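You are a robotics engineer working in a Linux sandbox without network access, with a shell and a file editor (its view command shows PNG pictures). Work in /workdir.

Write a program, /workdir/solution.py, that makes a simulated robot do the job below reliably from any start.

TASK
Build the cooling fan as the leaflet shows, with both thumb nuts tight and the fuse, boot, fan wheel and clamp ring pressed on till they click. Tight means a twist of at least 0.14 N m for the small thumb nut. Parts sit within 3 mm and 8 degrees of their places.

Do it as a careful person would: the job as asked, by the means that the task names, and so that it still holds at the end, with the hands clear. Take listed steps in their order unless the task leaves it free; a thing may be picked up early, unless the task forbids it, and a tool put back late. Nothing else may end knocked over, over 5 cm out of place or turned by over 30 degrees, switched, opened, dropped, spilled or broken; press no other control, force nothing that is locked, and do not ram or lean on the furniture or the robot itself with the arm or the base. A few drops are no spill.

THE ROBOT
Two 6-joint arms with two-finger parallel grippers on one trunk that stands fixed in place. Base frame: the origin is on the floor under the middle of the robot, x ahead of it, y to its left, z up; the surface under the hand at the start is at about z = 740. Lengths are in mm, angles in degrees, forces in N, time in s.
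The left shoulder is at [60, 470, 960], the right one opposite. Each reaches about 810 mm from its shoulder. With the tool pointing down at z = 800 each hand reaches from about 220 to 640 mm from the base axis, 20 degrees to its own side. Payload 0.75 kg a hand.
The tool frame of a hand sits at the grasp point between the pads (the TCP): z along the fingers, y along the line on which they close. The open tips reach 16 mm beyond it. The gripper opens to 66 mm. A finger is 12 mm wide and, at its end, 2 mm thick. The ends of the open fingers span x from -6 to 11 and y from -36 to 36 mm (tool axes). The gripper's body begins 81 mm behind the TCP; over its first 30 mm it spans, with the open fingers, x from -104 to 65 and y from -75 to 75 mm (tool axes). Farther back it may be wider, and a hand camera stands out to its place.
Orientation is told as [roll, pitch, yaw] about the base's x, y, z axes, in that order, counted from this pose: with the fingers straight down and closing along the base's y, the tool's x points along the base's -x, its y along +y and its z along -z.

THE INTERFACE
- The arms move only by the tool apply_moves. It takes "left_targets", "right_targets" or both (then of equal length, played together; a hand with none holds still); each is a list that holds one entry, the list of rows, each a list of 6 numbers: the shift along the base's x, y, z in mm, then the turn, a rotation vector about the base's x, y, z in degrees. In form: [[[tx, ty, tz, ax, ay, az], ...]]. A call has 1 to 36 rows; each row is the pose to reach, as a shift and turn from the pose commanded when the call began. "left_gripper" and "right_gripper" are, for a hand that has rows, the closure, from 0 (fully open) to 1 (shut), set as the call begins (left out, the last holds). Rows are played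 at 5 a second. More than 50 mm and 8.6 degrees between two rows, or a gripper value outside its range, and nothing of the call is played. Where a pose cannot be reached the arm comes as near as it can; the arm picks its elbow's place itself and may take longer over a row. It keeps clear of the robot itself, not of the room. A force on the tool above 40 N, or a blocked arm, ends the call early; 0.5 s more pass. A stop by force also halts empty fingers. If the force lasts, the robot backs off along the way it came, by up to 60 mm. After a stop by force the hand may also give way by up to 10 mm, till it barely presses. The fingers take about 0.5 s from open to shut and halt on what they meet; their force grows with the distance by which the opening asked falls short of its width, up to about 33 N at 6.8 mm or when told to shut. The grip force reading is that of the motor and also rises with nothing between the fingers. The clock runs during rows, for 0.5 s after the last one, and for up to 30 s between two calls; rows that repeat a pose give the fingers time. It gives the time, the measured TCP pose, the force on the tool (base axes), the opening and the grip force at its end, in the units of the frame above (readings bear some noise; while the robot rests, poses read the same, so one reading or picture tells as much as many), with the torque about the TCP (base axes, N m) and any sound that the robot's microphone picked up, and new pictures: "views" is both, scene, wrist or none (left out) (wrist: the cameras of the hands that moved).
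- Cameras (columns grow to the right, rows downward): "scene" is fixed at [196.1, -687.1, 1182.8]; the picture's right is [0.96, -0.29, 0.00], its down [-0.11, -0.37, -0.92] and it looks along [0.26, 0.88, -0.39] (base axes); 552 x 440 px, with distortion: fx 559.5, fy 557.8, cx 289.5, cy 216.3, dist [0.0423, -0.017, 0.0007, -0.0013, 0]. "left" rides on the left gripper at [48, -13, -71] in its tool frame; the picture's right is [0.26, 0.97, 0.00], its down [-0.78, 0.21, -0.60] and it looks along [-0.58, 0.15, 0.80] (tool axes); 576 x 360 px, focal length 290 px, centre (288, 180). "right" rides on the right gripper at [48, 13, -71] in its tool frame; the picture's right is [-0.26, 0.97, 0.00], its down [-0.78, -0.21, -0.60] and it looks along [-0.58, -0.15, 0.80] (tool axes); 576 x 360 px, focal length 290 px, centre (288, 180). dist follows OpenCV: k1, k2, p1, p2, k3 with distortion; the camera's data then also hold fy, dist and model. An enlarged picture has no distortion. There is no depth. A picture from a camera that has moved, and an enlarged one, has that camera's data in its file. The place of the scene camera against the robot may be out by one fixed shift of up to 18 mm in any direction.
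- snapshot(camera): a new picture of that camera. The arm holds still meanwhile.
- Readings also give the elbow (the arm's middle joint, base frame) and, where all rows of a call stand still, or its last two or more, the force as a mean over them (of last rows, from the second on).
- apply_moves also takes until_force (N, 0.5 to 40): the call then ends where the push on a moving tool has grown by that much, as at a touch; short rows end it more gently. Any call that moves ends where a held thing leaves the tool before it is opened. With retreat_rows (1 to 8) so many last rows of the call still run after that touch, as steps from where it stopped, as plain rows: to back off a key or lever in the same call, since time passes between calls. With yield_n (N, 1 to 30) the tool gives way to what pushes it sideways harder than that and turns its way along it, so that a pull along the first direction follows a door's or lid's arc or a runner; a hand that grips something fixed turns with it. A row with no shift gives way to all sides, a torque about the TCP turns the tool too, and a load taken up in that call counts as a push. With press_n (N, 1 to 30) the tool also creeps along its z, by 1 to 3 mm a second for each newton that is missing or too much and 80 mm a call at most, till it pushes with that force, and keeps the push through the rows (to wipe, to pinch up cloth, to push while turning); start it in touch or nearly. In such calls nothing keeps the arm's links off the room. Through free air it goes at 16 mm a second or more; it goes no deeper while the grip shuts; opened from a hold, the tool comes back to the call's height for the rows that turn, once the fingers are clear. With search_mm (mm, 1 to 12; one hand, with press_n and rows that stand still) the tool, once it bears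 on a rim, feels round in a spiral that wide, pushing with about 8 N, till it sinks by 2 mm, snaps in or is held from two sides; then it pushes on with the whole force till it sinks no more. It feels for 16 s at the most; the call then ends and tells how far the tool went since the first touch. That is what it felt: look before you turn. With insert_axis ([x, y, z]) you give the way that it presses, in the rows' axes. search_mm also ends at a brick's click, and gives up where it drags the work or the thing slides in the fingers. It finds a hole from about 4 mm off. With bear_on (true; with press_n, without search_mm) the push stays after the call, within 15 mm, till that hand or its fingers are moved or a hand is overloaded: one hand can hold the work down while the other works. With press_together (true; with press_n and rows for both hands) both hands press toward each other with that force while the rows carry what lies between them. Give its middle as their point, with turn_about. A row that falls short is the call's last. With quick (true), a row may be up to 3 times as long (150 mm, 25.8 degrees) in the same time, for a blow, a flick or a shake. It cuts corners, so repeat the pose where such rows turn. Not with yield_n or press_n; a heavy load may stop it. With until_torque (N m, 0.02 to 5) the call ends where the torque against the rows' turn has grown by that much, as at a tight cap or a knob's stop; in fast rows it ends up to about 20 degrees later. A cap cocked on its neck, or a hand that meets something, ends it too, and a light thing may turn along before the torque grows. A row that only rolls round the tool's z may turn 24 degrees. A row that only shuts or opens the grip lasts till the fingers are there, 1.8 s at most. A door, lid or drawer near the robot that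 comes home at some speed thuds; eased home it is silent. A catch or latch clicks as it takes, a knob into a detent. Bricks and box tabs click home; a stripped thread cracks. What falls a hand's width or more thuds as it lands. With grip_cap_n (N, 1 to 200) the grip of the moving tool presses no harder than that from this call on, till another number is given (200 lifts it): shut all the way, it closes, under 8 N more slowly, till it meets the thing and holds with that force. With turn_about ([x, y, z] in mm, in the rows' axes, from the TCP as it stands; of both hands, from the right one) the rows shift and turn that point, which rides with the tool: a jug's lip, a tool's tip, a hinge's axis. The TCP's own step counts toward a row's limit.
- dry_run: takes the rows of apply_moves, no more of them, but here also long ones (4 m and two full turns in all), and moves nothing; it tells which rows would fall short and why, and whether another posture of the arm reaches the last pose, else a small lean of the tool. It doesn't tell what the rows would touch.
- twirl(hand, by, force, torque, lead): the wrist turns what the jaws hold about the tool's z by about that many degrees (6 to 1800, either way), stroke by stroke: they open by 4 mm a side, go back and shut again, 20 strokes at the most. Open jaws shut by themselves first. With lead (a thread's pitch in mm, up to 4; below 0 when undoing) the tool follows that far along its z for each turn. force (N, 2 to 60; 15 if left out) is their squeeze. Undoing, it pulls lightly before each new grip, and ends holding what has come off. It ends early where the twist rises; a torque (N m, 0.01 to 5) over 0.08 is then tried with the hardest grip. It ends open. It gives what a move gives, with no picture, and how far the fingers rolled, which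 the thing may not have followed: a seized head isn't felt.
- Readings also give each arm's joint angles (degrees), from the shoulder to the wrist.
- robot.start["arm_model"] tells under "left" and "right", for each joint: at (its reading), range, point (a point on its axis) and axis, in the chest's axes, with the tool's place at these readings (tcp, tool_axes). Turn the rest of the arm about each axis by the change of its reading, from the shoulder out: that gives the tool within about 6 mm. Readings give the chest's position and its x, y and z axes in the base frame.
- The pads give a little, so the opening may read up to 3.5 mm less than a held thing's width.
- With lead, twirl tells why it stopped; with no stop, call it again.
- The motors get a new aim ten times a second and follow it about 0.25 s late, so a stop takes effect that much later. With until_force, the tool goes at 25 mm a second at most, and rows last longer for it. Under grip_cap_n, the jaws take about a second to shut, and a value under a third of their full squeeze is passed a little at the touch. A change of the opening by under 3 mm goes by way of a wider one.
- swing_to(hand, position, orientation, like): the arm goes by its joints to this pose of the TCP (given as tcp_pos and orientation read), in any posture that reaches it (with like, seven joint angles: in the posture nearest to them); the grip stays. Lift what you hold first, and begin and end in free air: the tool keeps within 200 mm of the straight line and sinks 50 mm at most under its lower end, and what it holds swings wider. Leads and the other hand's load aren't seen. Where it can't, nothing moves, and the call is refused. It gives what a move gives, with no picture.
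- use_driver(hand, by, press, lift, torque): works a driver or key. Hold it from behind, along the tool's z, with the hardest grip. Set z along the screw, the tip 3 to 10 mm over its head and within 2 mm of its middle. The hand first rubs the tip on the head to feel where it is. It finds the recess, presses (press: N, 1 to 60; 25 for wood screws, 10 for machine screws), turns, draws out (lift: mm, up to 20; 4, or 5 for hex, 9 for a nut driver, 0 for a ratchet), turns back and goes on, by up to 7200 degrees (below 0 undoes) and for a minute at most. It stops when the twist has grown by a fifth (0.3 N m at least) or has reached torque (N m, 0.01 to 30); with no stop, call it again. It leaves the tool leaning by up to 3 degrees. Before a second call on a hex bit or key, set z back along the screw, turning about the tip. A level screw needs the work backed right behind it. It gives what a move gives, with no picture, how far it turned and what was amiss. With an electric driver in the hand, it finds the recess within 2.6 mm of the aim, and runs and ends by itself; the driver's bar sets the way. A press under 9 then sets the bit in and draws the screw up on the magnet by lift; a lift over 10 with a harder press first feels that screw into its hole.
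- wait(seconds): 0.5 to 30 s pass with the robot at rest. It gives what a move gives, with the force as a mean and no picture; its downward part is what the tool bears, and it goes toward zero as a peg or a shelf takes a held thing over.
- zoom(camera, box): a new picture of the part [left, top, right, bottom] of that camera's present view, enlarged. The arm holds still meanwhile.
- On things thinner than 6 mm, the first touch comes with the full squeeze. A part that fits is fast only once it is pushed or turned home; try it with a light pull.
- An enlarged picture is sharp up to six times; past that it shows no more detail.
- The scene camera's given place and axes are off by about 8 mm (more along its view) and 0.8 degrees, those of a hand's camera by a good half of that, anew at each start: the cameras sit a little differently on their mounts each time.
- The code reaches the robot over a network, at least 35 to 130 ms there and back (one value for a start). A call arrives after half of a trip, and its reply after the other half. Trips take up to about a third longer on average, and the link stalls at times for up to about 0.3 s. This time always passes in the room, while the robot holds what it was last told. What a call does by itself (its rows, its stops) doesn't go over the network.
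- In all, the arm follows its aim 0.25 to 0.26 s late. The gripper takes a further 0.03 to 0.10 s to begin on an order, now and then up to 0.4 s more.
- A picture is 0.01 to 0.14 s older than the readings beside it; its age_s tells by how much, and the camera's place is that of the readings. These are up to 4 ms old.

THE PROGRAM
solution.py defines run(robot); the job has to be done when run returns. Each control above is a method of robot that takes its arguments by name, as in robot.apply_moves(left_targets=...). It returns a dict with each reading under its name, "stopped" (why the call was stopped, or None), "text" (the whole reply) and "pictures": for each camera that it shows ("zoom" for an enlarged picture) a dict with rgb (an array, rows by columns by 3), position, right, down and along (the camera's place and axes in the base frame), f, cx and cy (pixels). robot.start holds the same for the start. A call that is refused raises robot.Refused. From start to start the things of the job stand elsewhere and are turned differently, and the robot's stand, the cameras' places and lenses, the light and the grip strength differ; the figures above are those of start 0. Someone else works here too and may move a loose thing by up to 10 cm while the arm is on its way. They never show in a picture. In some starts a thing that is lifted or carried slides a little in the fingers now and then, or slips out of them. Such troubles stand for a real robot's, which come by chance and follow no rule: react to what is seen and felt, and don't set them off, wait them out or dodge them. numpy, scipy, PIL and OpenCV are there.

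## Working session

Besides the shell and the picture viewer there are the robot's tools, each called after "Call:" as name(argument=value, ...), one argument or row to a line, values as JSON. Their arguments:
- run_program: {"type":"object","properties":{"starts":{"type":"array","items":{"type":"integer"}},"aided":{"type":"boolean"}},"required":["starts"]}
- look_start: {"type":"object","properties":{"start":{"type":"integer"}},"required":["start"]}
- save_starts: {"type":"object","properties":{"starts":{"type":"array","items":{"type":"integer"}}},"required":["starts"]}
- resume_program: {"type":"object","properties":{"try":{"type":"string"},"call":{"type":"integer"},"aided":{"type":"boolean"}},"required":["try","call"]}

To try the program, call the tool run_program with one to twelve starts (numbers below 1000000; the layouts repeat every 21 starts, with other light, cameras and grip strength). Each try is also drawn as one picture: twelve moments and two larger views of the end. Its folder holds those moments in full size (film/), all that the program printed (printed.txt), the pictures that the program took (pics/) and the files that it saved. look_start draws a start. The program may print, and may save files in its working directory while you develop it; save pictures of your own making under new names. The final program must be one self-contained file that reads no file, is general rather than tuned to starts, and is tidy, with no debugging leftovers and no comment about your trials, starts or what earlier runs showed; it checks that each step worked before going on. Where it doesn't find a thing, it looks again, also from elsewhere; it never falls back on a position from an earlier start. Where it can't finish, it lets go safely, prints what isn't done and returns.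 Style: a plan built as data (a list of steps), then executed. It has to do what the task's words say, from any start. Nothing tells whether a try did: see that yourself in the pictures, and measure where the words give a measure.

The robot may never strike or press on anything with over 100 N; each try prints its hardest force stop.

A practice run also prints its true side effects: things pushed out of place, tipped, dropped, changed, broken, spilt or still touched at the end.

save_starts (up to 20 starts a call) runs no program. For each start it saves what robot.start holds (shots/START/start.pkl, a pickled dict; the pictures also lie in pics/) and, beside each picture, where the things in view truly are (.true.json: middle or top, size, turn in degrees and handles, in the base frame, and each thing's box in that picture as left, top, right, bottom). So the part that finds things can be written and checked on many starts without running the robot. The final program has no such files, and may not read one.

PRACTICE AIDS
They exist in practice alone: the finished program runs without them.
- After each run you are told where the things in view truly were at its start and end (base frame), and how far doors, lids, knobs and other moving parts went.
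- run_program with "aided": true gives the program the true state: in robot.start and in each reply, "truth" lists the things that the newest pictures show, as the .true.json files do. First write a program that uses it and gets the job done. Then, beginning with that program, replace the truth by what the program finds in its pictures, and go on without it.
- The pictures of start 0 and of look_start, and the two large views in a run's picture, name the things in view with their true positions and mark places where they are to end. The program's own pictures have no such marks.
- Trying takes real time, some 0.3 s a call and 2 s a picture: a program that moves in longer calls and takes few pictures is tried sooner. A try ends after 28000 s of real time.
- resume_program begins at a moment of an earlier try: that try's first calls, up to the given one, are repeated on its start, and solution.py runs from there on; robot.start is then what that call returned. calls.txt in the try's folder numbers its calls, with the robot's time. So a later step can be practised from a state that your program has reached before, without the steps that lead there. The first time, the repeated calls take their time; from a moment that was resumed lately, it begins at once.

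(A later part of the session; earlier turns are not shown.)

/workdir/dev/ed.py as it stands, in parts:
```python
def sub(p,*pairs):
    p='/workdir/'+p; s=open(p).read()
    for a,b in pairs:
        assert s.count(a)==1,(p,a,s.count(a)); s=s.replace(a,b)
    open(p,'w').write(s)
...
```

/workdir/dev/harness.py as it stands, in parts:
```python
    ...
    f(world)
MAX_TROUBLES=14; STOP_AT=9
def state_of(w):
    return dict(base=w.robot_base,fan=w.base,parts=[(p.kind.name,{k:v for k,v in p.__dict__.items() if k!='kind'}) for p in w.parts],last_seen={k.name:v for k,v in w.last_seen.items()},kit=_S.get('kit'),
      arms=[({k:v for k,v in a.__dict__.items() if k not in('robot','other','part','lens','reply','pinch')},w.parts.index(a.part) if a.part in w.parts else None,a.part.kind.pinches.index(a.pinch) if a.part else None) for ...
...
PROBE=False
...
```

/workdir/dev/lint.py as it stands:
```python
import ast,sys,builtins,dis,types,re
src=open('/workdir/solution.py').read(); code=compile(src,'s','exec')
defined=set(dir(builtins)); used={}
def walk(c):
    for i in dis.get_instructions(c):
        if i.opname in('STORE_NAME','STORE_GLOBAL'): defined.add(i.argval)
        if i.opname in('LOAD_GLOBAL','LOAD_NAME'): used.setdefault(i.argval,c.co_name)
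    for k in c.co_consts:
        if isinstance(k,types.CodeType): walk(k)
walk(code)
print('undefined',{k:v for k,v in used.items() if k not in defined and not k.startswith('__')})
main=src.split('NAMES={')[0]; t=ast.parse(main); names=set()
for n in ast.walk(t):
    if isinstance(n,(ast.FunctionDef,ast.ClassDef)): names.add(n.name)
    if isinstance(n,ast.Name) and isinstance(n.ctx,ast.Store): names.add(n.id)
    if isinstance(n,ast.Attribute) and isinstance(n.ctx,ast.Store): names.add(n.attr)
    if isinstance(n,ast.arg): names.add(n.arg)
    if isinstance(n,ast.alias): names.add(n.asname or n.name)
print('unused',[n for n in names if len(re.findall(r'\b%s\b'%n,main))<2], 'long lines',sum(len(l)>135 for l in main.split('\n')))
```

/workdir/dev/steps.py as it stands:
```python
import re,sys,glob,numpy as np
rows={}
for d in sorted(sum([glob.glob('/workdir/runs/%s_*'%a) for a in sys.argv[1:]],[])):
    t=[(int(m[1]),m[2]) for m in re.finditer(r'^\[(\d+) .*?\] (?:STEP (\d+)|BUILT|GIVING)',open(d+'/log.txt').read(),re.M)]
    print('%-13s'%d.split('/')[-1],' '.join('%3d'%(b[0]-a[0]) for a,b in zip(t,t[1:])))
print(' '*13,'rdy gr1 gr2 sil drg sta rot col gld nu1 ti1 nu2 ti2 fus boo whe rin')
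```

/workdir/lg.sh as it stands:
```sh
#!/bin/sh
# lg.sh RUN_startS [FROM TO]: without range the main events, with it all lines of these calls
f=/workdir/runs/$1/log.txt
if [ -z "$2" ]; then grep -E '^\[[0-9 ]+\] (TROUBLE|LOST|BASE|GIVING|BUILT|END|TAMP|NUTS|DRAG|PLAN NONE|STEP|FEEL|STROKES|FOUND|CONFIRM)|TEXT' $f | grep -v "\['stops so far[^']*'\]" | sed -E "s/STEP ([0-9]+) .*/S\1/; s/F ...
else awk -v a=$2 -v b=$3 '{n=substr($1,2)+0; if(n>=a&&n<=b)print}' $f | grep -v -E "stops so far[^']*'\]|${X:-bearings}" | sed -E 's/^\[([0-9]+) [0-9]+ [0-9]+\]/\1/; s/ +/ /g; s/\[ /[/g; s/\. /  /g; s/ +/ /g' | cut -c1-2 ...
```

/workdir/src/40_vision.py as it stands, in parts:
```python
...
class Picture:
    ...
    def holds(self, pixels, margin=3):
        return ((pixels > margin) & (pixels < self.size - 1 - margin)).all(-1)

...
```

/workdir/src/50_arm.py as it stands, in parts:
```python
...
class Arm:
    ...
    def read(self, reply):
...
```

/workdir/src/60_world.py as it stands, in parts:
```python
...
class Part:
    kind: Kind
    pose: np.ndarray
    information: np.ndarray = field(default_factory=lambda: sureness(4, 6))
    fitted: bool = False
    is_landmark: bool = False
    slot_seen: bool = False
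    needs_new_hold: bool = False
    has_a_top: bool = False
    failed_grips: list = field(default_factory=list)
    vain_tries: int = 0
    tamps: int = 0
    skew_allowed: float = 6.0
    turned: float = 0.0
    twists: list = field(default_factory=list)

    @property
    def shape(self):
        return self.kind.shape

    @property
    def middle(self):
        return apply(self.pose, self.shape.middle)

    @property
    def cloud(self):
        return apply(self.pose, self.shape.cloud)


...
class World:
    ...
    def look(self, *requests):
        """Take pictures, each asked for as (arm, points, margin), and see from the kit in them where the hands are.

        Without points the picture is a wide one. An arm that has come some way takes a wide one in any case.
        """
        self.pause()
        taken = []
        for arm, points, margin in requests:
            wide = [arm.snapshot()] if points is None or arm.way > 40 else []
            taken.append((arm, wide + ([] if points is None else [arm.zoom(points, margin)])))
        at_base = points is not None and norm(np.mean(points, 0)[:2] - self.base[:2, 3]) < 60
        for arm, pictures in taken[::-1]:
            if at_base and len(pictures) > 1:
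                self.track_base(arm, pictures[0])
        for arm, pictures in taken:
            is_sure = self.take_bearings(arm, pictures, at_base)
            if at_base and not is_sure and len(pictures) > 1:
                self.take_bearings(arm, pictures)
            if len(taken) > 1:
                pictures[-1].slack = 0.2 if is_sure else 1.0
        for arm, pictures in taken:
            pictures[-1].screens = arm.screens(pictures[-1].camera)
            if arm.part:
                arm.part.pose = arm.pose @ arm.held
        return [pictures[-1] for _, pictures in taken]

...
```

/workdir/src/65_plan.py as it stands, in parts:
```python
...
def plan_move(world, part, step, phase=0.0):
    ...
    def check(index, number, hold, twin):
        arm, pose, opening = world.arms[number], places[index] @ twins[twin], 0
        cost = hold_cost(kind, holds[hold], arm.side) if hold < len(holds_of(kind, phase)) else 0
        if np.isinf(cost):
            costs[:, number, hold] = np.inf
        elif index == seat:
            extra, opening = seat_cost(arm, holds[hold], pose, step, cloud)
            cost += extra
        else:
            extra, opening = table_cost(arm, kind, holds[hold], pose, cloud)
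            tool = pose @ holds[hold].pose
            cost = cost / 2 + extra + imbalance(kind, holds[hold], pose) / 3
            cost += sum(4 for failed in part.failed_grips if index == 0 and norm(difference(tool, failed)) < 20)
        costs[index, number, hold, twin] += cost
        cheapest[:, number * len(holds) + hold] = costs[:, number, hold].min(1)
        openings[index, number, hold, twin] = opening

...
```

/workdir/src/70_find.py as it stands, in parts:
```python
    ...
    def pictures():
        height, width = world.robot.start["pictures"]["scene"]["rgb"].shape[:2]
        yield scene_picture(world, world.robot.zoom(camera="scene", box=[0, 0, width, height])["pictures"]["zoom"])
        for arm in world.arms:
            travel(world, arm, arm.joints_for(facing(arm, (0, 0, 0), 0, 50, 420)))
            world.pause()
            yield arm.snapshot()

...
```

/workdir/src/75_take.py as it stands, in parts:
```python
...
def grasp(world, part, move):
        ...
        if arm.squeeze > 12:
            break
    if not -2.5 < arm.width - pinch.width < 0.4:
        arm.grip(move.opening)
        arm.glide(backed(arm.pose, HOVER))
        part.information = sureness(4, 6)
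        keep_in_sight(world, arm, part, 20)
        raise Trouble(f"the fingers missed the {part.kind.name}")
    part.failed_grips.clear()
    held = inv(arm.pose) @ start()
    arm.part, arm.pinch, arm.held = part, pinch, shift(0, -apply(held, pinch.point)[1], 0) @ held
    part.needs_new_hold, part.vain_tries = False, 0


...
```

```bash
cd /workdir; cat > /tmp/e.py <<'EOF'
exec(open('/workdir/dev/ed.py').read())
sub('src/60_world.py',('''    failed_grips: list''','''    used_holds: list = field(default_factory=list)
    failed_grips: list'''),
("                pictures[-1].slack = 0.2 if is_sure else 1.0","                pictures[-1].slack = 0.2 if is_sure or len(pictures) == 1 and not arm.way else 1.0"))
sub('src/65_plan.py',("            cost += extra\n","            cost += extra + 5 * part.used_holds.count(holds[hold])\n"))
sub('src/75_take.py',("    part.failed_grips.clear()\n","    part.failed_grips.clear()\n    part.used_holds.append(move.hold)\n"))
sub('dev/harness.py',("STOP_AT=9","STOP_AT=99"),("if k!='kind'}","if k not in('kind','used_holds')}"))
EOF
python /tmp/e.py; ./build.sh; python dev/lint.py; ./build.sh dev/truth.py dev/harness.py
cd dev; export OMP_NUM_THREADS=1; timeout 250 python dry.py 7 2>&1 | tail -3; python -c "print([(84+l,l) for l in (0,1,4,5,9,17,19,20,12)])"
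```

```text
2839 solution.py
undefined {}
unused [] long lines 0
3050 solution.py
7 L7 33s grasps 16 4:dragl
[(84, 0), (85, 1), (88, 4), (89, 5), (93, 9), (101, 17), (103, 19), (104, 20), (96, 12)]
```

Call:
run_program(
  starts=[85,88,89,93,101,103,104,86],
  aided=true,
)

```text
start 85: the program ran to its end; ended at 1719 s after 1298 calls; force stops 0; side effects: none; picture: runs/047_start85/film.png
truly, at the start (base frame, mm): rubber grommet middle [438.0, 182.0, 757.0], turned -22.0 degrees; rubber grommet middle [407.0, 30.0, 748.0], turned -89.0 degrees; silver bearing bracket middle [482.0, 105.0, 758.0], turned -74.0 degrees; motor stator middle [582.0, 131.0, 772.0], turned 104.0 degrees; motor rotor middle [353.0, -96.0, 755.0], turned -88.0 degrees; nylon collar middle [517.0, 276.0, 744.0], turned -165.0 degrees; gold bearing bracket middle [405.0, 104.0, 758.0], turned 24.0 degrees; small thumb nut middle [439.0, -229.0, 761.0], turned -57.0 degrees; small thumb nut middle [429.0, -271.0, 761.0], turned -95.0 degrees; red thermal fuse middle [364.0, -259.0, 748.0], turned 23.0 degrees; blue terminal boot middle [705.0, -256.0, 745.0], turned 95.0 degrees; fan wheel middle [480.0, -377.0, 760.0], turned -72.0 degrees; clamp ring middle [561.0, -176.0, 756.0], turned -48.0 degrees; fan bracket middle [562.0, -40.0, 794.0], turned -90.0 degrees; fan job board middle [555.0, -40.0, 752.0], turned -90.0 degrees
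truly, at the end (base frame, mm): rubber grommet middle [528.0, -90.0, 775.0], turned 48.0 degrees; rubber grommet middle [532.0, -26.0, 775.0], turned 100.0 degrees; silver bearing bracket middle [530.0, -58.0, 786.0], turned -95.0 degrees; motor stator middle [547.0, -59.0, 803.0], turned -94.0 degrees; motor rotor middle [530.0, -58.0, 823.0], turned -168.0 degrees; nylon collar middle [530.0, -58.0, 813.0], turned -86.0 degrees; gold bearing bracket middle [530.0, -58.0, 818.0], turned 85.0 degrees; small thumb nut middle [532.0, -26.0, 835.0], turned -17.0 degrees; small thumb nut middle [527.0, -90.0, 835.0], turned -140.0 degrees; red thermal fuse middle [569.0, -49.0, 824.0], turned -93.0 degrees; blue terminal boot middle [567.0, -71.0, 825.0], turned -95.0 degrees; fan wheel middle [529.0, -58.0, 862.0], turned -81.0 degrees; clamp ring middle [529.0, -58.0, 879.0], turned -35.0 degrees; fan bracket middle [542.0, -59.0, 794.0], turned -94.0 degrees; fan job board middle [555.0, -40.0, 752.0], turned -90.0 degrees
truly, parts that move: second window handle turns from 0 (shut) to 90 (open) degrees: 0 at the start, 0 to 0 on the way, 0 at the end
built

start 88: the program ran to its end; ended at 1490 s after 1187 calls; force stops 0; side effects: none; picture: runs/047_start88/film.png
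truly, at the start (base frame, mm): rubber grommet middle [456.0, 188.0, 757.0], turned -16.0 degrees; rubber grommet middle [499.0, 295.0, 757.0], turned 57.0 degrees; silver bearing bracket middle [360.0, 358.0, 754.0], turned -55.0 degrees; motor stator middle [310.0, 250.0, 758.0], turned 17.0 degrees; motor rotor middle [420.0, -58.0, 793.0], turned 113.0 degrees; nylon collar middle [540.0, 201.0, 756.0], turned -108.0 degrees; gold bearing bracket middle [560.0, -103.0, 762.0], turned -90.0 degrees; small thumb nut middle [443.0, 276.0, 761.0], turned 16.0 degrees; small thumb nut middle [352.0, -70.0, 749.0], turned 61.0 degrees; red thermal fuse middle [422.0, -233.0, 748.0], turned 76.0 degrees; blue terminal boot middle [383.0, 17.0, 760.0], turned 134.0 degrees; fan wheel middle [587.0, -235.0, 761.0], turned 13.0 degrees; clamp ring middle [275.0, -245.0, 744.0], turned -126.0 degrees; fan bracket middle [512.0, 60.0, 794.0], turned -90.0 degrees; fan job board middle [505.0, 60.0, 752.0], turned -90.0 degrees
truly, at the end (base frame, mm): rubber grommet middle [501.0, 92.0, 775.0], turned -23.0 degrees; rubber grommet middle [501.0, 27.0, 775.0], turned 38.0 degrees; silver bearing bracket middle [501.0, 60.0, 786.0], turned 90.0 degrees; motor stator middle [517.0, 60.0, 803.0], turned -90.0 degrees; motor rotor middle [501.0, 60.0, 823.0], turned 124.0 degrees; gold bearing bracket middle [501.0, 60.0, 818.0], turned -91.0 degrees; small thumb nut middle [501.0, 92.0, 835.0], turned -30.0 degrees; small thumb nut middle [500.0, 28.0, 835.0], turned 91.0 degrees; red thermal fuse middle [538.0, 71.0, 824.0], turned 90.0 degrees; blue terminal boot middle [538.0, 49.0, 825.0], turned 87.0 degrees; fan wheel middle [501.0, 59.0, 863.0], turned 133.0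 degrees; clamp ring middle [500.0, 59.0, 879.0], turned 73.0 degrees; fan bracket middle [513.0, 60.0, 794.0], turned -90.0 degrees; fan job board middle [505.0, 60.0, 752.0], turned -90.0 degrees
truly, parts that move: second window handle turns from 0 (shut) to 90 (open) degrees: 0 at the start, 0 to 0 on the way, 0 at the end
built

start 89: the program ran to its end; ended at 1804 s after 1312 calls; force stops 0; side effects: none; picture: runs/047_start89/film.png
truly, at the start (base frame, mm): rubber grommet middle [454.0, -57.0, 757.0], turned -126.0 degrees; rubber grommet middle [417.0, 360.0, 745.0], turned -168.0 degrees; silver bearing bracket middle [353.0, 49.0, 746.0], turned -111.0 degrees; motor stator middle [622.0, 220.0, 772.0], turned -90.0 degrees; motor rotor middle [642.0, 364.0, 755.0], turned -177.0 degrees; nylon collar middle [579.0, 321.0, 744.0], turned 98.0 degrees; gold bearing bracket middle [547.0, 134.0, 762.0], turned 42.0 degrees; small thumb nut middle [654.0, -106.0, 761.0], turned -156.0 degrees; small thumb nut middle [421.0, 137.0, 761.0], turned 82.0 degrees; red thermal fuse middle [540.0, -112.0, 760.0], turned 104.0 degrees; blue terminal boot middle [438.0, -292.0, 748.0], turned 107.0 degrees; fan wheel middle [620.0, -190.0, 772.0], turned -90.0 degrees; clamp ring middle [575.0, -280.0, 744.0], turned -180.0 degrees; fan bracket middle [562.0, 10.0, 794.0], turned -90.0 degrees; fan job board middle [555.0, 10.0, 752.0], turned -90.0 degrees
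truly, at the end (base frame, mm): rubber grommet middle [517.0, 37.0, 775.0], turned -106.0 degrees; rubber grommet middle [509.0, -26.0, 775.0], turned 42.0 degrees; silver bearing bracket middle [514.0, 6.0, 786.0], turned -98.0 degrees; motor stator middle [530.0, 4.0, 803.0], turned -97.0 degrees; motor rotor middle [513.0, 6.0, 823.0], turned 23.0 degrees; nylon collar middle [513.0, 6.0, 813.0], turned 107.0 degrees; gold bearing bracket middle [514.0, 6.0, 818.0], turned -98.0 degrees; small thumb nut middle [509.0, -26.0, 835.0], turned 123.0 degrees; small thumb nut middle [518.0, 37.0, 835.0], turned 13.0 degrees; red thermal fuse middle [552.0, 13.0, 824.0], turned -97.0 degrees; blue terminal boot middle [550.0, -9.0, 825.0], turned 81.0 degrees; fan wheel middle [513.0, 6.0, 863.0], turned -87.0 degrees; clamp ring middle [513.0, 6.0, 879.0], turned 130.0 degrees; fan bracket middle [525.0, 4.0, 794.0], turned -98.0 degrees; fan job board middle [555.0, 10.0, 752.0], turned -90.0 degrees
built

start 93: the program ran to its end; ended at 1540 s after 1192 calls; force stops 0; side effects: none; picture: runs/047_start93/film.png
truly, at the start (base frame, mm): rubber grommet middle [482.0, 81.0, 757.0], turned 100.0 degrees; rubber grommet middle [672.0, 180.0, 757.0], turned -156.0 degrees; silver bearing bracket middle [529.0, 294.0, 746.0], turned -104.0 degrees; motor stator middle [371.0, 245.0, 758.0], turned -18.0 degrees; motor rotor middle [390.0, 150.0, 781.0], turned -38.0 degrees; nylon collar middle [555.0, 134.0, 756.0], turned -74.0 degrees; gold bearing bracket middle [393.0, -330.0, 749.0], turned -107.0 degrees; small thumb nut middle [458.0, -378.0, 749.0], turned -140.0 degrees; small thumb nut middle [515.0, -328.0, 751.0],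 turned 56.0 degrees; red thermal fuse middle [447.0, -328.0, 748.0], turned 2.0 degrees; blue terminal boot middle [416.0, -252.0, 760.0], turned 104.0 degrees; fan wheel middle [629.0, -311.0, 772.0], turned -115.0 degrees; clamp ring middle [449.0, 90.0, 756.0], turned 80.0 degrees; fan bracket middle [562.0, -40.0, 794.0], turned -90.0 degrees; fan job board middle [555.0, -40.0, 752.0], turned -90.0 degrees
truly, at the end (base frame, mm): rubber grommet middle [537.0, -20.0, 775.0], turned 62.0 degrees; rubber grommet middle [533.0, -84.0, 775.0], turned -158.0 degrees; silver bearing bracket middle [535.0, -51.0, 786.0], turned -94.0 degrees; motor stator middle [552.0, -53.0, 803.0], turned -94.0 degrees; motor rotor middle [535.0, -52.0, 823.0], turned -146.0 degrees; nylon collar middle [535.0, -52.0, 813.0], turned -24.0 degrees; gold bearing bracket middle [535.0, -52.0, 818.0], turned 87.0 degrees; small thumb nut middle [533.0, -83.0, 835.0], turned 169.0 degrees; small thumb nut middle [537.0, -20.0, 835.0], turned 156.0 degrees; red thermal fuse middle [573.0, -43.0, 824.0], turned -92.0 degrees; blue terminal boot middle [572.0, -65.0, 824.0], turned -93.0 degrees; fan wheel middle [535.0, -52.0, 863.0], turned -85.0 degrees; clamp ring middle [535.0, -52.0, 879.0], turned 63.0 degrees; fan bracket middle [547.0, -52.0, 794.0], turned -93.0 degrees; fan job board middle [555.0, -40.0, 752.0], turned -90.0 degrees
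built

start 101: the program ran to its end; ended at 1331 s after 1086 calls; force stops 0; side effects: none; picture: runs/047_start101/film.png
truly, at the start (base frame, mm): rubber grommet middle [443.0, 318.0, 757.0], turned 86.0 degrees; rubber grommet middle [545.0, 209.0, 757.0], turned -6.0 degrees; silver bearing bracket middle [548.0, 400.0, 756.0], turned -72.0 degrees; motor stator middle [587.0, 280.0, 772.0], turned -155.0 degrees; motor rotor middle [340.0, 302.0, 781.0], turned 117.0 degrees; nylon collar middle [258.0, 128.0, 744.0], turned -51.0 degrees; gold bearing bracket middle [375.0, -21.0, 762.0], turned 102.0 degrees; small thumb nut middle [366.0, 72.0, 761.0], turned -52.0 degrees; small thumb nut middle [319.0, 167.0, 749.0], turned 28.0 degrees; red thermal fuse middle [411.0, 114.0, 760.0], turned 174.0 degrees; blue terminal boot middle [320.0, -43.0, 748.0], turned 163.0 degrees; fan wheel middle [591.0, -144.0, 772.0], turned 35.0 degrees; clamp ring middle [380.0, -179.0, 750.0], turned 22.0 degrees; fan bracket middle [512.0, 110.0, 794.0], turned -90.0 degrees; fan job board middle [505.0, 110.0, 752.0], turned -90.0 degrees
truly, at the end (base frame, mm): rubber grommet middle [500.0, 78.0, 775.0], turned 74.0 degrees; rubber grommet middle [500.0, 142.0, 775.0], turned 13.0 degrees; silver bearing bracket middle [500.0, 110.0, 786.0], turned 90.0 degrees; motor stator middle [517.0, 110.0, 803.0], turned -90.0 degrees; motor rotor middle [500.0, 110.0, 823.0], turned 102.0 degrees; nylon collar middle [500.0, 110.0, 813.0], turned 28.0 degrees; gold bearing bracket middle [500.0, 110.0, 818.0], turned 90.0 degrees; small thumb nut middle [500.0, 142.0, 835.0], turned -80.0 degrees; small thumb nut middle [500.0, 78.0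, 835.0], turned 0.0 degrees; red thermal fuse middle [538.0, 121.0, 824.0], turned 86.0 degrees; blue terminal boot middle [538.0, 99.0, 824.0], turned 88.0 degrees; fan wheel middle [500.0, 110.0, 863.0], turned -1.0 degrees; clamp ring middle [500.0, 110.0, 879.0], turned -179.0 degrees; fan bracket middle [512.0, 110.0, 794.0], turned -90.0 degrees; fan job board middle [505.0, 110.0, 752.0], turned -90.0 degrees
built

start 103: the program ran to its end; ended at 1838 s after 1482 calls; force stops 0; side effects: none; picture: runs/047_start103/film.png
truly, at the start (base frame, mm): rubber grommet middle [426.0, 349.0, 745.0], turned -114.0 degrees; rubber grommet middle [325.0, 14.0, 745.0], turned -163.0 degrees; silver bearing bracket middle [496.0, 234.0, 758.0], turned 27.0 degrees; motor stator middle [512.0, 363.0, 762.0], turned -45.0 degrees; motor rotor middle [446.0, -87.0, 793.0], turned -14.0 degrees; nylon collar middle [320.0, 272.0, 744.0], turned 123.0 degrees; gold bearing bracket middle [514.0, -245.0, 750.0], turned 4.0 degrees; small thumb nut middle [425.0, -200.0, 761.0], turned -174.0 degrees; small thumb nut middle [663.0, 62.0, 761.0], turned -38.0 degrees; red thermal fuse middle [403.0, 19.0, 748.0], turned 64.0 degrees; blue terminal boot middle [566.0, -61.0, 760.0], turned 143.0 degrees; fan wheel middle [355.0, -83.0, 760.0], turned -87.0 degrees; clamp ring middle [569.0, 188.0, 756.0], turned 81.0 degrees; fan bracket middle [562.0, 60.0, 794.0], turned -90.0 degrees; fan job board middle [555.0, 60.0, 752.0], turned -90.0 degrees
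truly, at the end (base frame, mm): rubber grommet middle [539.0, 37.0, 775.0], turned -75.0 degrees; rubber grommet middle [535.0, 101.0, 775.0], turned -150.0 degrees; silver bearing bracket middle [537.0, 70.0, 786.0], turned 93.0 degrees; motor stator middle [554.0, 70.0, 803.0], turned -88.0 degrees; motor rotor middle [537.0, 69.0, 823.0], turned -18.0 degrees; nylon collar middle [536.0, 69.0, 813.0], turned 155.0 degrees; gold bearing bracket middle [537.0, 70.0, 818.0], turned 93.0 degrees; small thumb nut middle [539.0, 37.0, 835.0], turned 78.0 degrees; small thumb nut middle [535.0, 101.0, 835.0], turned -42.0 degrees; red thermal fuse middle [575.0, 82.0, 824.0], turned 91.0 degrees; blue terminal boot middle [576.0, 60.0, 824.0], turned 89.0 degrees; fan wheel middle [537.0, 70.0, 863.0], turned 136.0 degrees; clamp ring middle [537.0, 69.0, 879.0], turned 96.0 degrees; fan bracket middle [549.0, 70.0, 794.0], turned -87.0 degrees; fan job board middle [555.0, 60.0, 752.0], turned -90.0 degrees
built

start 104: the program ran to its end; ended at 1174 s after 903 calls; force stops 0; side effects: none; picture: runs/047_start104/film.png
truly, at the start (base frame, mm): rubber grommet middle [515.0, 136.0, 757.0], turned -22.0 degrees; rubber grommet middle [387.0, 147.0, 745.0], turned -91.0 degrees; silver bearing bracket middle [444.0, -61.0, 758.0], turned -78.0 degrees; motor stator middle [374.0, 270.0, 758.0], turned -112.0 degrees; motor rotor middle [506.0, -161.0, 793.0], turned 24.0 degrees; nylon collar middle [591.0, 65.0, 756.0], turned -157.0 degrees; gold bearing bracket middle [366.0, -139.0, 750.0], turned 166.0 degrees; small thumb nut middle [362.0, -185.0, 749.0], turned 85.0 degrees; small thumb nut middle [360.0, 0.0, 749.0],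 turned -52.0 degrees; red thermal fuse middle [554.0, -208.0, 760.0], turned -90.0 degrees; blue terminal boot middle [407.0, -238.0, 748.0], turned -97.0 degrees; fan wheel middle [600.0, -316.0, 772.0], turned 12.0 degrees; clamp ring middle [401.0, -181.0, 749.0], turned -96.0 degrees; fan bracket middle [562.0, -40.0, 794.0], turned -90.0 degrees; fan job board middle [555.0, -40.0, 752.0], turned -90.0 degrees
truly, at the end (base frame, mm): rubber grommet middle [531.0, -25.0, 775.0], turned -6.0 degrees; rubber grommet middle [520.0, -87.0, 775.0], turned -153.0 degrees; silver bearing bracket middle [526.0, -56.0, 786.0], turned -100.0 degrees; motor stator middle [542.0, -58.0, 803.0], turned -100.0 degrees; motor rotor middle [526.0, -55.0, 823.0], turned 28.0 degrees; nylon collar middle [526.0, -55.0, 813.0], turned -147.0 degrees; gold bearing bracket middle [525.0, -55.0, 818.0], turned 80.0 degrees; small thumb nut middle [520.0, -88.0, 840.0], turned 53.0 degrees; small thumb nut middle [531.0, -24.0, 835.0], turned -100.0 degrees; red thermal fuse middle [554.0, -208.0, 760.0], turned -90.0 degrees; blue terminal boot middle [407.0, -238.0, 748.0], turned -97.0 degrees; fan wheel middle [600.0, -317.0, 772.0], turned 12.0 degrees; clamp ring middle [401.0, -181.0, 749.0], turned -96.0 degrees; fan bracket middle [537.0, -58.0, 794.0], turned -100.0 degrees; fan job board middle [555.0, -40.0, 752.0], turned -90.0 degrees
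giving up tighten the right thumb nut the right arm can't reach that far

start 86: the program ran to its end; ended at 2192 s after 2046 calls; force stops 0; side effects: none; picture: runs/047_start86/film.png
truly, at the start (base frame, mm): rubber grommet middle [600.0, 209.0, 757.0], turned 4.0 degrees; rubber grommet middle [517.0, 204.0, 757.0], turned 82.0 degrees; silver bearing bracket middle [491.0, 2.0, 758.0], turned 12.0 degrees; motor stator middle [434.0, 81.0, 762.0], turned 85.0 degrees; motor rotor middle [654.0, 262.0, 781.0], turned -177.0 degrees; nylon collar middle [577.0, -184.0, 756.0], turned 27.0 degrees; gold bearing bracket middle [501.0, -71.0, 762.0], turned -105.0 degrees; small thumb nut middle [501.0, -365.0, 749.0], turned -30.0 degrees; small thumb nut middle [414.0, -55.0, 749.0], turned 85.0 degrees; red thermal fuse middle [612.0, -151.0, 760.0], turned 4.0 degrees; blue terminal boot middle [618.0, -345.0, 748.0], turned 157.0 degrees; fan wheel middle [502.0, -285.0, 772.0], turned -1.0 degrees; clamp ring middle [453.0, -172.0, 749.0], turned 86.0 degrees; fan bracket middle [612.0, -40.0, 794.0], turned -90.0 degrees; fan job board middle [605.0, -40.0, 752.0], turned -90.0 degrees
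truly, at the end (base frame, mm): rubber grommet middle [560.0, 3.0, 775.0], turned 29.0 degrees; rubber grommet middle [562.0, -61.0, 775.0], turned -2.0 degrees; silver bearing bracket middle [561.0, -29.0, 786.0], turned 91.0 degrees; motor stator middle [578.0, -29.0, 803.0], turned -90.0 degrees; motor rotor middle [561.0, -29.0, 823.0], turned 126.0 degrees; nylon collar middle [561.0, -29.0, 813.0], turned 15.0 degrees; gold bearing bracket middle [561.0, -29.0, 818.0], turned -89.0 degrees; small thumb nut middle [561.0, 3.0, 835.0], turned -158.0 degrees; small thumb nut middle [580.0, -32.0, 825.0], turned 36.0 degrees; red thermal fuse middle [612.0, -151.0, 760.0], turned 5.0 degrees; blue terminal boot middle [618.0, -345.0, 748.0], turned 157.0 degrees; fan wheel middle [502.0, -285.0, 772.0], turned -1.0 degrees; clamp ring middle [453.0, -172.0, 749.0], turned 86.0 degrees; fan bracket middle [573.0, -29.0, 794.0], turned -89.0 degrees; fan job board middle [605.0, -40.0, 752.0], turned -90.0 degrees
giving up start a thumb nut on the right stud the thumb nut is nowhere to be seen
```

```bash
cd /workdir; cat > dg.sh <<'EOF'
#!/bin/sh
cd /workdir; python dev/steps.py $1; for r in runs/$1_*; do echo "== $r"; N=140 ./lg.sh $(basename $r) | tr '|' '\n' | grep -v " S[0-9]*$\|NUTS\|STROKES\|snap\|MISSING \[\]\|DRAG over\|BUILT\|PROBE\|END sim\|CONFIRM.*True\|^$" | cut -c1-130; done
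EOF
chmod +x dg.sh; ./dg.sh 047
```

```text
047_start101   25 172  64  69   1  61  52  74  65  51  51  49  91  65  65  52  75
047_start103   25 170  58  57  48  53  55 265 102  54  72  51 164 100  93  57  54
047_start104   25 169  59  62  15  90  58  68  63  49 156  52  33
047_start85    25 174  57  97  15  99  63  60  66  51 106  48  69 132 132  51  49
047_start86    25 172  96  61  91 150  52  58  66  76 170 1025
047_start88    25 170  75  58   1  89  51  55  65  52  70 112  94 101  66  51  48
047_start89    25 196 106  60  69  56  46 144  68  52  74  52  83  96  70  56  55
047_start93    25 161  56  56  17  94  45  54  63  50 105  53  68 173  57  54  57
              rdy gr1 gr2 sil drg sta rot col gld nu1 ti1 nu2 ti2 fus boo whe rin
== runs/047_start101
449 ('the collar lies otherwise than it seemed') ['fit_part', 'pick', 'grasp', 'look']
490 FEEL [ 1.1 -0.8 58.1] -> [ 1.6 -1.1 58.  -0.6 -0.6  0. ] F [-6.  5.  9.]
501 FEEL [ 0.2  0.5 55.1] -> [-1.5  0.5 50.4  0.   0.1  0. ] F [-7.  6. -0.]
558 FEEL [ 0.8  0.5 45.9] -> [-1.5  0.5 41.1  0.1  0.   0.2] F [-8.  6. -0.]
1055 ['heard: pop']
1062 TAMP left az -40 lean 10
== runs/047_start103
474 ('the collar lies otherwise than it seemed') ['fit_part', 'pick', 'grasp', 'look']
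482 ('the collar lies otherwise than it seemed') ['fit_part', 'pick', 'grasp', 'look']
484 PLAN NONE collar [-229.9 -106.6   -1.3] tilt 119 [-33.3  37.7] yaw -36.0
484 PLAN NONE collar [-229.9 -106.6   -1.3] tilt 119 [-33.3  37.7] yaw -36.0
484 PLAN NONE collar [-229.9 -106.6   -1.3] tilt 119 [-33.3  37.7] yaw -36.0
484 PLAN NONE collar [-229.9 -106.6   -1.3] tilt 119 [-33.3  37.7] yaw -36.0
523 LOST collar [-232. -104.   -3.]
523 ("the collar isn't where it was") ['fit_part', 'pick', 'grasp', 'look', 'keep_in_sight']
610 FEEL [ 0.8 -1.1 58.2] -> [ 2.  -2.8 58.1 -0.8 -0.8  0. ] F [-6.  6.  4.]
623 FEEL [ 0.5 -0.2 57.6] -> [ 0.7 -1.6 57.6 -0.6 -0.7  0. ] F [-6.  6.  6.]
641 FEEL [-0.1 -1.  58.4] -> [ 2.3 -3.3 58.2 -0.6 -0.7 -0. ] F [-6.  4.  8.]
654 FEEL [ 0.6 -0.  58.1] -> [ 1.3 -3.1 57.8 -0.5 -0.5 -0. ] F [-4.  3. 10.]
655 ("the collar doesn't go on") ['fit_part', 'descend']
906 BASE MOVED [-16.2  11.9] 3.4
988 BASE MOVED [-12.5  11.1] 3.9
== runs/047_start104
329 BASE MOVED [-23.1 -18.2] -9.6
517 FEEL [ 0.1 -0.8 56.5] -> [-0.2 -1.  56.1 -0.8 -0.4  0. ] F [-6.  7.  4.]
584 FEEL [ 1.7  1.5 44.8] -> [-2.6 -0.1 41.8 -0.2  0.4  0.1] F [-9. -7. -1.]
868 ("the right arm can't reach that far") ['tighten', 'travel']
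871 ("the right arm can't reach that far") ['tighten', 'travel']
874 ("the right arm can't reach that far") ['tighten', 'travel']
877 ("the right arm can't reach that far") ['tighten', 'travel']
880 ("the right arm can't reach that far") ['tighten', 'travel']
883 ("the right arm can't reach that far") ['tighten', 'travel']
886 ("the right arm can't reach that far") ['tighten', 'travel']
889 ("the right arm can't reach that far") ['tighten', 'travel']
892 ("the right arm can't reach that far") ['tighten', 'travel']
895 ("the right arm can't reach that far") ['tighten', 'travel']
898 ("the right arm can't reach that far") ['tighten', 'travel']
899 GIVING UP the right arm can't reach that far
== runs/047_start85
1107 ('the boot lies otherwise than it seemed') ['fit_part', 'pick', 'grasp', 'look']
== runs/047_start86
396 ['stopped in row 10 (left hand): the held thing left the tool; the commanded pose is now the measured one']
396 ('the left arm was stopped: stopped in row 10 (left hand): the held thing left the tool; the commanded pose is now the measure
403 BASE MOVED [-11.1   7.5] 6.3
428 BASE MOVED [-26.9  -0.1] -1.5
444 BASE MOVED [-36.7   9.9] 1.6
495 ['stopped in row 2 (right hand): the held thing left the tool; the commanded pose is now the measured one']
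495 ('the right arm was stopped: stopped in row 2 (right hand): the held thing left the tool; the commanded pose is now the measur
496 LOST stator [-279. -100.   24.]
794 ['stopped in row 18 (left hand): the held thing left the tool; the commanded pose is now the measured one']
794 ('the left arm was stopped: stopped in row 18 (left hand): the held thing left the tool; the commanded pose is now the measure
795 LOST thumb nut [-48.  41. 137.]
1066 CONFIRM thumb nut [-31.   7.  74.] False 0.00 thumb nut
1076 CONFIRM thumb nut [-29.   6.  66.] False 0.00 thumb nut
1076 MISSING ['thumb nut']
1190 CONFIRM thumb nut [-31.   7.  74.] False 0.00 thumb nut
1190 MISSING ['thumb nut']
1355 CONFIRM thumb nut [-31.   8.  74.] False 0.00 thumb nut
1355 MISSING ['thumb nut']
1355 ('the thumb nut is nowhere to be seen') ['fit_part', 'search']
1405 CONFIRM thumb nut [-31.   7.  74.] False 0.00 thumb nut
1413 CONFIRM thumb nut [-56.  48.  89.] False 0.00 thumb nut
1413 MISSING ['thumb nut']
1527 CONFIRM thumb nut [-31.   8.  74.] False 0.00 thumb nut
1537 CONFIRM thumb nut [-57.  46.  88.] False 0.00 thumb nut
1537 MISSING ['thumb nut']
1702 CONFIRM thumb nut [-31.   8.  74.] False 0.00 thumb nut
1702 MISSING ['thumb nut']
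1702 ('the thumb nut is nowhere to be seen') ['fit_part', 'search']
1752 CONFIRM thumb nut [-32.   8.  74.] False 0.00 thumb nut
1752 MISSING ['thumb nut']
1866 CONFIRM thumb nut [-32.   7.  74.] False 0.00 thumb nut
1876 CONFIRM thumb nut [-30.   7.  65.] False 0.00 thumb nut
1876 MISSING ['thumb nut']
2041 CONFIRM thumb nut [-31.   8.  74.] False 0.00 thumb nut
2041 MISSING ['thumb nut']
2041 ('the thumb nut is nowhere to be seen') ['fit_part', 'search']
2042 GIVING UP the thumb nut is nowhere to be seen
== runs/047_start88
732 ['stopped in row 9 (left hand): the held thing left the tool; the commanded pose is now the measured one']
732 ('the left arm was stopped: stopped in row 9 (left hand): the held thing left the tool; the commanded pose is now the measured
733 LOST thumb nut [-54. -63.  94.]
== runs/047_start89
226 LOST grommet [-145.  351.   -7.]
226 ("the grommet isn't where it was") ['fit_part', 'pick', 'grasp', 'look', 'keep_in_sight']
402 BASE MOVED [-28.7 -16.3] -13.4
559 PLAN NONE collar [  97.3 -228.2    6.6] tilt 71 [29.2 45.8] yaw 24.8
559 PLAN NONE collar [  97.3 -228.2    6.6] tilt 71 [29.2 45.8] yaw 24.8
559 PLAN NONE collar [  97.3 -228.2    6.6] tilt 71 [29.2 45.8] yaw 24.8
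559 PLAN NONE collar [  97.3 -228.2    6.6] tilt 71 [29.2 45.8] yaw 24.8
598 LOST collar [  99. -225.    8.]
598 ("the collar isn't where it was") ['fit_part', 'pick', 'grasp', 'look', 'keep_in_sight']
841 BASE MOVED [-40.8  -5. ] -7.6
924 BASE MOVED [-37.7  -4.3] -6.8
1223 BASE MOVED [-39.2  -7.3] -8.5
== runs/047_start93
```

```bash
cd /workdir; wc -l src/*; cat src/85_nuts.py; cat src/90_run.py
```

```text
   105 src/10_geom.py
   177 src/20_shape.py
   207 src/30_parts.py
    87 src/35_hand.py
   238 src/40_vision.py
   311 src/50_arm.py
   332 src/60_world.py
   241 src/65_plan.py
   377 src/70_find.py
   273 src/75_take.py
    78 src/78_bench.py
   245 src/80_skills.py
    79 src/85_nuts.py
    89 src/90_run.py
  2839 total

# ---------------------------------------------------------------------------
# Running a nut down: the hand swings about the stud, stroke by stroke
# ---------------------------------------------------------------------------

KNURL = NUT.pinches[0]
NUT_OPENING = KNURL.width + 7
STROKE_STEP = 7.5
PITCH = 0.8
THREAD = 360 * 5 / PITCH
TIGHT = 0.14
TWIST_NOISE = 0.06


def plan_strokes(world, part, seat):
    """The arm and the tool poses, in the seated nut's frame, of the best clockwise stroke."""
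    cloud, options = world.obstacles(part), []
    cloud = cloud[cloud[:, 2] > 40]
    for arm, lean in itertools.product(world.arms, range(0, 66, 5)):
        arc = np.array([shift(KNURL.point) @ leaning(azimuth, lean) @ inv(PADS) for azimuth in np.arange(360, 0, -STROKE_STEP)])
        joints = arm.joints_for(seat @ arc)
        free = (joint_margin(joints) > 6) & (abs(joints - np.roll(joints, 1, 0)).max(1) < 2 * STROKE_STEP)
        free[free] = [min(gap(arm.shape(NUT_OPENING), seat @ tool, cloud)) > 2 for tool in arc[free]]
        for usable, run in itertools.groupby(np.tile(np.arange(len(arc)), 2), free.__getitem__):
            run = list(run)
            spare = max(len(run) - 25, 0)
            run = run[spare // 2:len(run) - (spare + 1) // 2]
            if usable and len(run) > 3:
                options.append((len(run) * (1 - lean / 160), arm, arc[run]))
    if not options:
        raise Trouble("there is no room to turn the nut")
    return max(options, key=lambda option: option[0])[1:]


def tighten(world, step):
    """Turn a nut till it is seen to be down and felt to be stiff. The fingers slip on it well over the twist that is asked for.

    The twist is felt where a stroke ends, which the last strokes do at different places on the knurl.
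    """
    seat = world.base @ step.seat
    nut = min((part for part in world.parts if part.kind is NUT), key=lambda part: norm(part.middle - seat[:3, 3]))
    arm, arc = plan_strokes(world, nut, seat)
    twists = nut.twists

    def tools():
        return placed(seat, nut.pose[:3, 3]) @ arc

    def look():
        pictures = world.look((arm, nut.cloud, 15))
        on_stud = placed(seat, np.r_[(world.base @ step.seat)[:2, 3], nut.pose[2, 3]])
        fit = refit(world, nut, pictures, 3, Fit(on_stud, information=sureness((0.5, 0.5, 1), 0.3)))
        if fit.score < 0.36 or norm((fit.pose - on_stud)[:2, 3]) > 2.5:
            raise Trouble("the thumb nut isn't seen on its stud")
        nut.pose = fit.pose

    make_way(world, arm.other)
    travel(world, arm, arm.joints_for(backed(tools()[0], HOVER)), NUT_OPENING)
    look()
    arm.glide(tools()[0], 10)
    while nut.turned < 2.5 * THREAD:
        is_down = nut.pose[2, 3] - seat[2, 3] < 1.5
        sweep = len(arc) - 1 - is_down * (len(twists) % 3)
        arm.settle(tools()[0] @ PADS, PADS, 1.8, 2, np.array([1, 1, 0.7, 0.2, 0.2, 0.1]))
        joints = arm.joints_for(tools()[:sweep + 1])
        arm.follow([arm.joints, arm.joints, *joint_path(joints, 110)], 0, True, quick=True)
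        if not -3.5 - 3 * is_down < arm.width - KNURL.width < 1.5:
            raise Trouble("the fingers missed the thumb nut")
        twists.append(arm.torque[2])
        nut.turned += sweep * STROKE_STEP
        nut.pose = upright(nut.pose, max(nut.pose[2, 3] - PITCH * sweep * STROKE_STEP / 360, seat[2, 3]))
        count, stiff = (5, TIGHT + TWIST_NOISE) if nut.turned < THREAD + 720 else (12, TIGHT)
        is_tight = is_down and sum(twist > stiff for twist in twists[-count:]) > 2 and twists[-1] > stiff
        arm.follow([*[arm.joints] * (6 if is_tight else 1), *joint_path(joints[::-1], 110)], NUT_OPENING, quick=True)
        if is_tight:
            arm.glide(backed(arm.pose, HOVER))
            return True
        if len(twists) % 4 == 0:
            look()
    raise Trouble("the thumb nut doesn't get tight", np.inf)


# ---------------------------------------------------------------------------
# The plan, as the leaflet shows it
# ---------------------------------------------------------------------------

PLAN = [
    Step("find the fan's base", get_ready),
    Step("put a grommet on the left stud", fit_part, GROMMET, shift(AXIS_X, STUD_Y, 18), (67,), 14, slides=8),
    Step("put a grommet on the right stud", fit_part, GROMMET, shift(AXIS_X, -STUD_Y, 18), (67,), 14, slides=8),
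    Step("put the silver bracket on the studs", fit_part, SILVER, shift(AXIS_X, 0, 28), (57, 42), 8, slides=24),
    Step("bring the work within easy reach", arrange_bench, optional=True),
    Step("put the stator on the studs", fit_part, STATOR, shift(AXIS_X, 0, 40), (45, 30), 6.5, slides=20),
    Step("set the rotor into the stator", fit_part, ROTOR, shift(AXIS_X, 0, 29.5), (17,), 6.5, slides=4),
    Step("put the collar on the shaft", fit_part, COLLAR, shift(AXIS_X, 0, 56.4), (55,), 8, play=2.4, slides=30),
    Step("put the gold bracket on", fit_part, GOLD, shift(AXIS_X, 0, 56), (46, 29, 14), 8, play=2.8, slides=4),
    Step("start a thumb nut on the left stud", fit_part, NUT, shift(AXIS_X, STUD_Y, 79), (6,), 6.5),
    Step("tighten the left thumb nut", tighten, NUT, shift(AXIS_X, STUD_Y, 74)),
    Step("start a thumb nut on the right stud", fit_part, NUT, shift(AXIS_X, -STUD_Y, 79), (6,), 6.5),
    Step("tighten the right thumb nut", tighten, NUT, shift(AXIS_X, -STUD_Y, 74)),
    Step("press the fuse on the left tab", fit_part, FUSE, shift(26, 11, 64), (7,), 10, slides=4, clicks=True),
    Step("press the boot on the right tab", fit_part, BOOT, shift(26, -11, 64), (7,), 10, slides=4, clicks=True),
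    Step("press the fan wheel on the shaft", fit_part, WHEEL, shift(AXIS_X, 0, 90), (22,), 10, clicks=True),
    Step("press the clamp ring on the wheel", fit_part, RING, shift(AXIS_X, 0, 122), (9,), 10, clicks=True),
]


def recover(world):
    """Come clear of the bench, and see whether the hands still hold what they did."""
    world.pause(1.0)
    for arm in world.arms:
        for attempt in range(8):
            if arm.part and arm.width < SHUT:
                world.lose(arm.part)
                arm.part = None
            if room_at(arm, arm.joints, arm.width, world.obstacles()) > 14:
                break
            with contextlib.suppress(Trouble):
                if not arm.part and attempt == 0 and arm.width > SHUT:
                    arm.grip(arm.width + 6, grip_cap_n=200)
                arm.glide(shift(0, 0, 14) @ arm.pose if arm.part else backed(arm.pose, 14), 6)
        if not arm.order_is_known:
            with contextlib.suppress(Trouble):
                arm.swing_to(raised(arm, arm.joints, arm.pose[2, 3] + 20))


def carry_out(world, step):
    """Work on a step till it is done; gives the last trouble if there has been too much of it."""
    patience, trouble = 12.0, Trouble("it takes too long")
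    for arm in world.arms:
        arm.clicked = False
    while patience > 0:
        patience -= 0.15
        try:
            if step.action(world, step):
                return None
        except Trouble as error:
            patience, trouble = patience - error.weight, error
            recover(world)
        except (ArithmeticError, LookupError, ValueError, cv2.error) as error:
            patience, trouble = patience - 2, Trouble(f"what it sees makes no sense ({error})")
            recover(world)
    return trouble


def withdraw(world):
    """Put down what is held and take the hands clear."""
    for arm in world.arms:
        for _ in range(3):
            try:
                if arm.part:
                    put_away(world, arm)
                travel(world, arm, home(arm))
                stand_back(world, arm, 0, 36, 400)
                break
            except Trouble:
                recover(world)


def run(robot):
    world = World(robot)
    for done, step in enumerate(PLAN):
        trouble = carry_out(world, step)
        if trouble and not step.optional:
            print(f"Giving up, as {trouble}. Not done:", "; ".join(step.task for step in PLAN[done:]))
            break
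    else:
        print("The fan is built.")
    withdraw(world)
```

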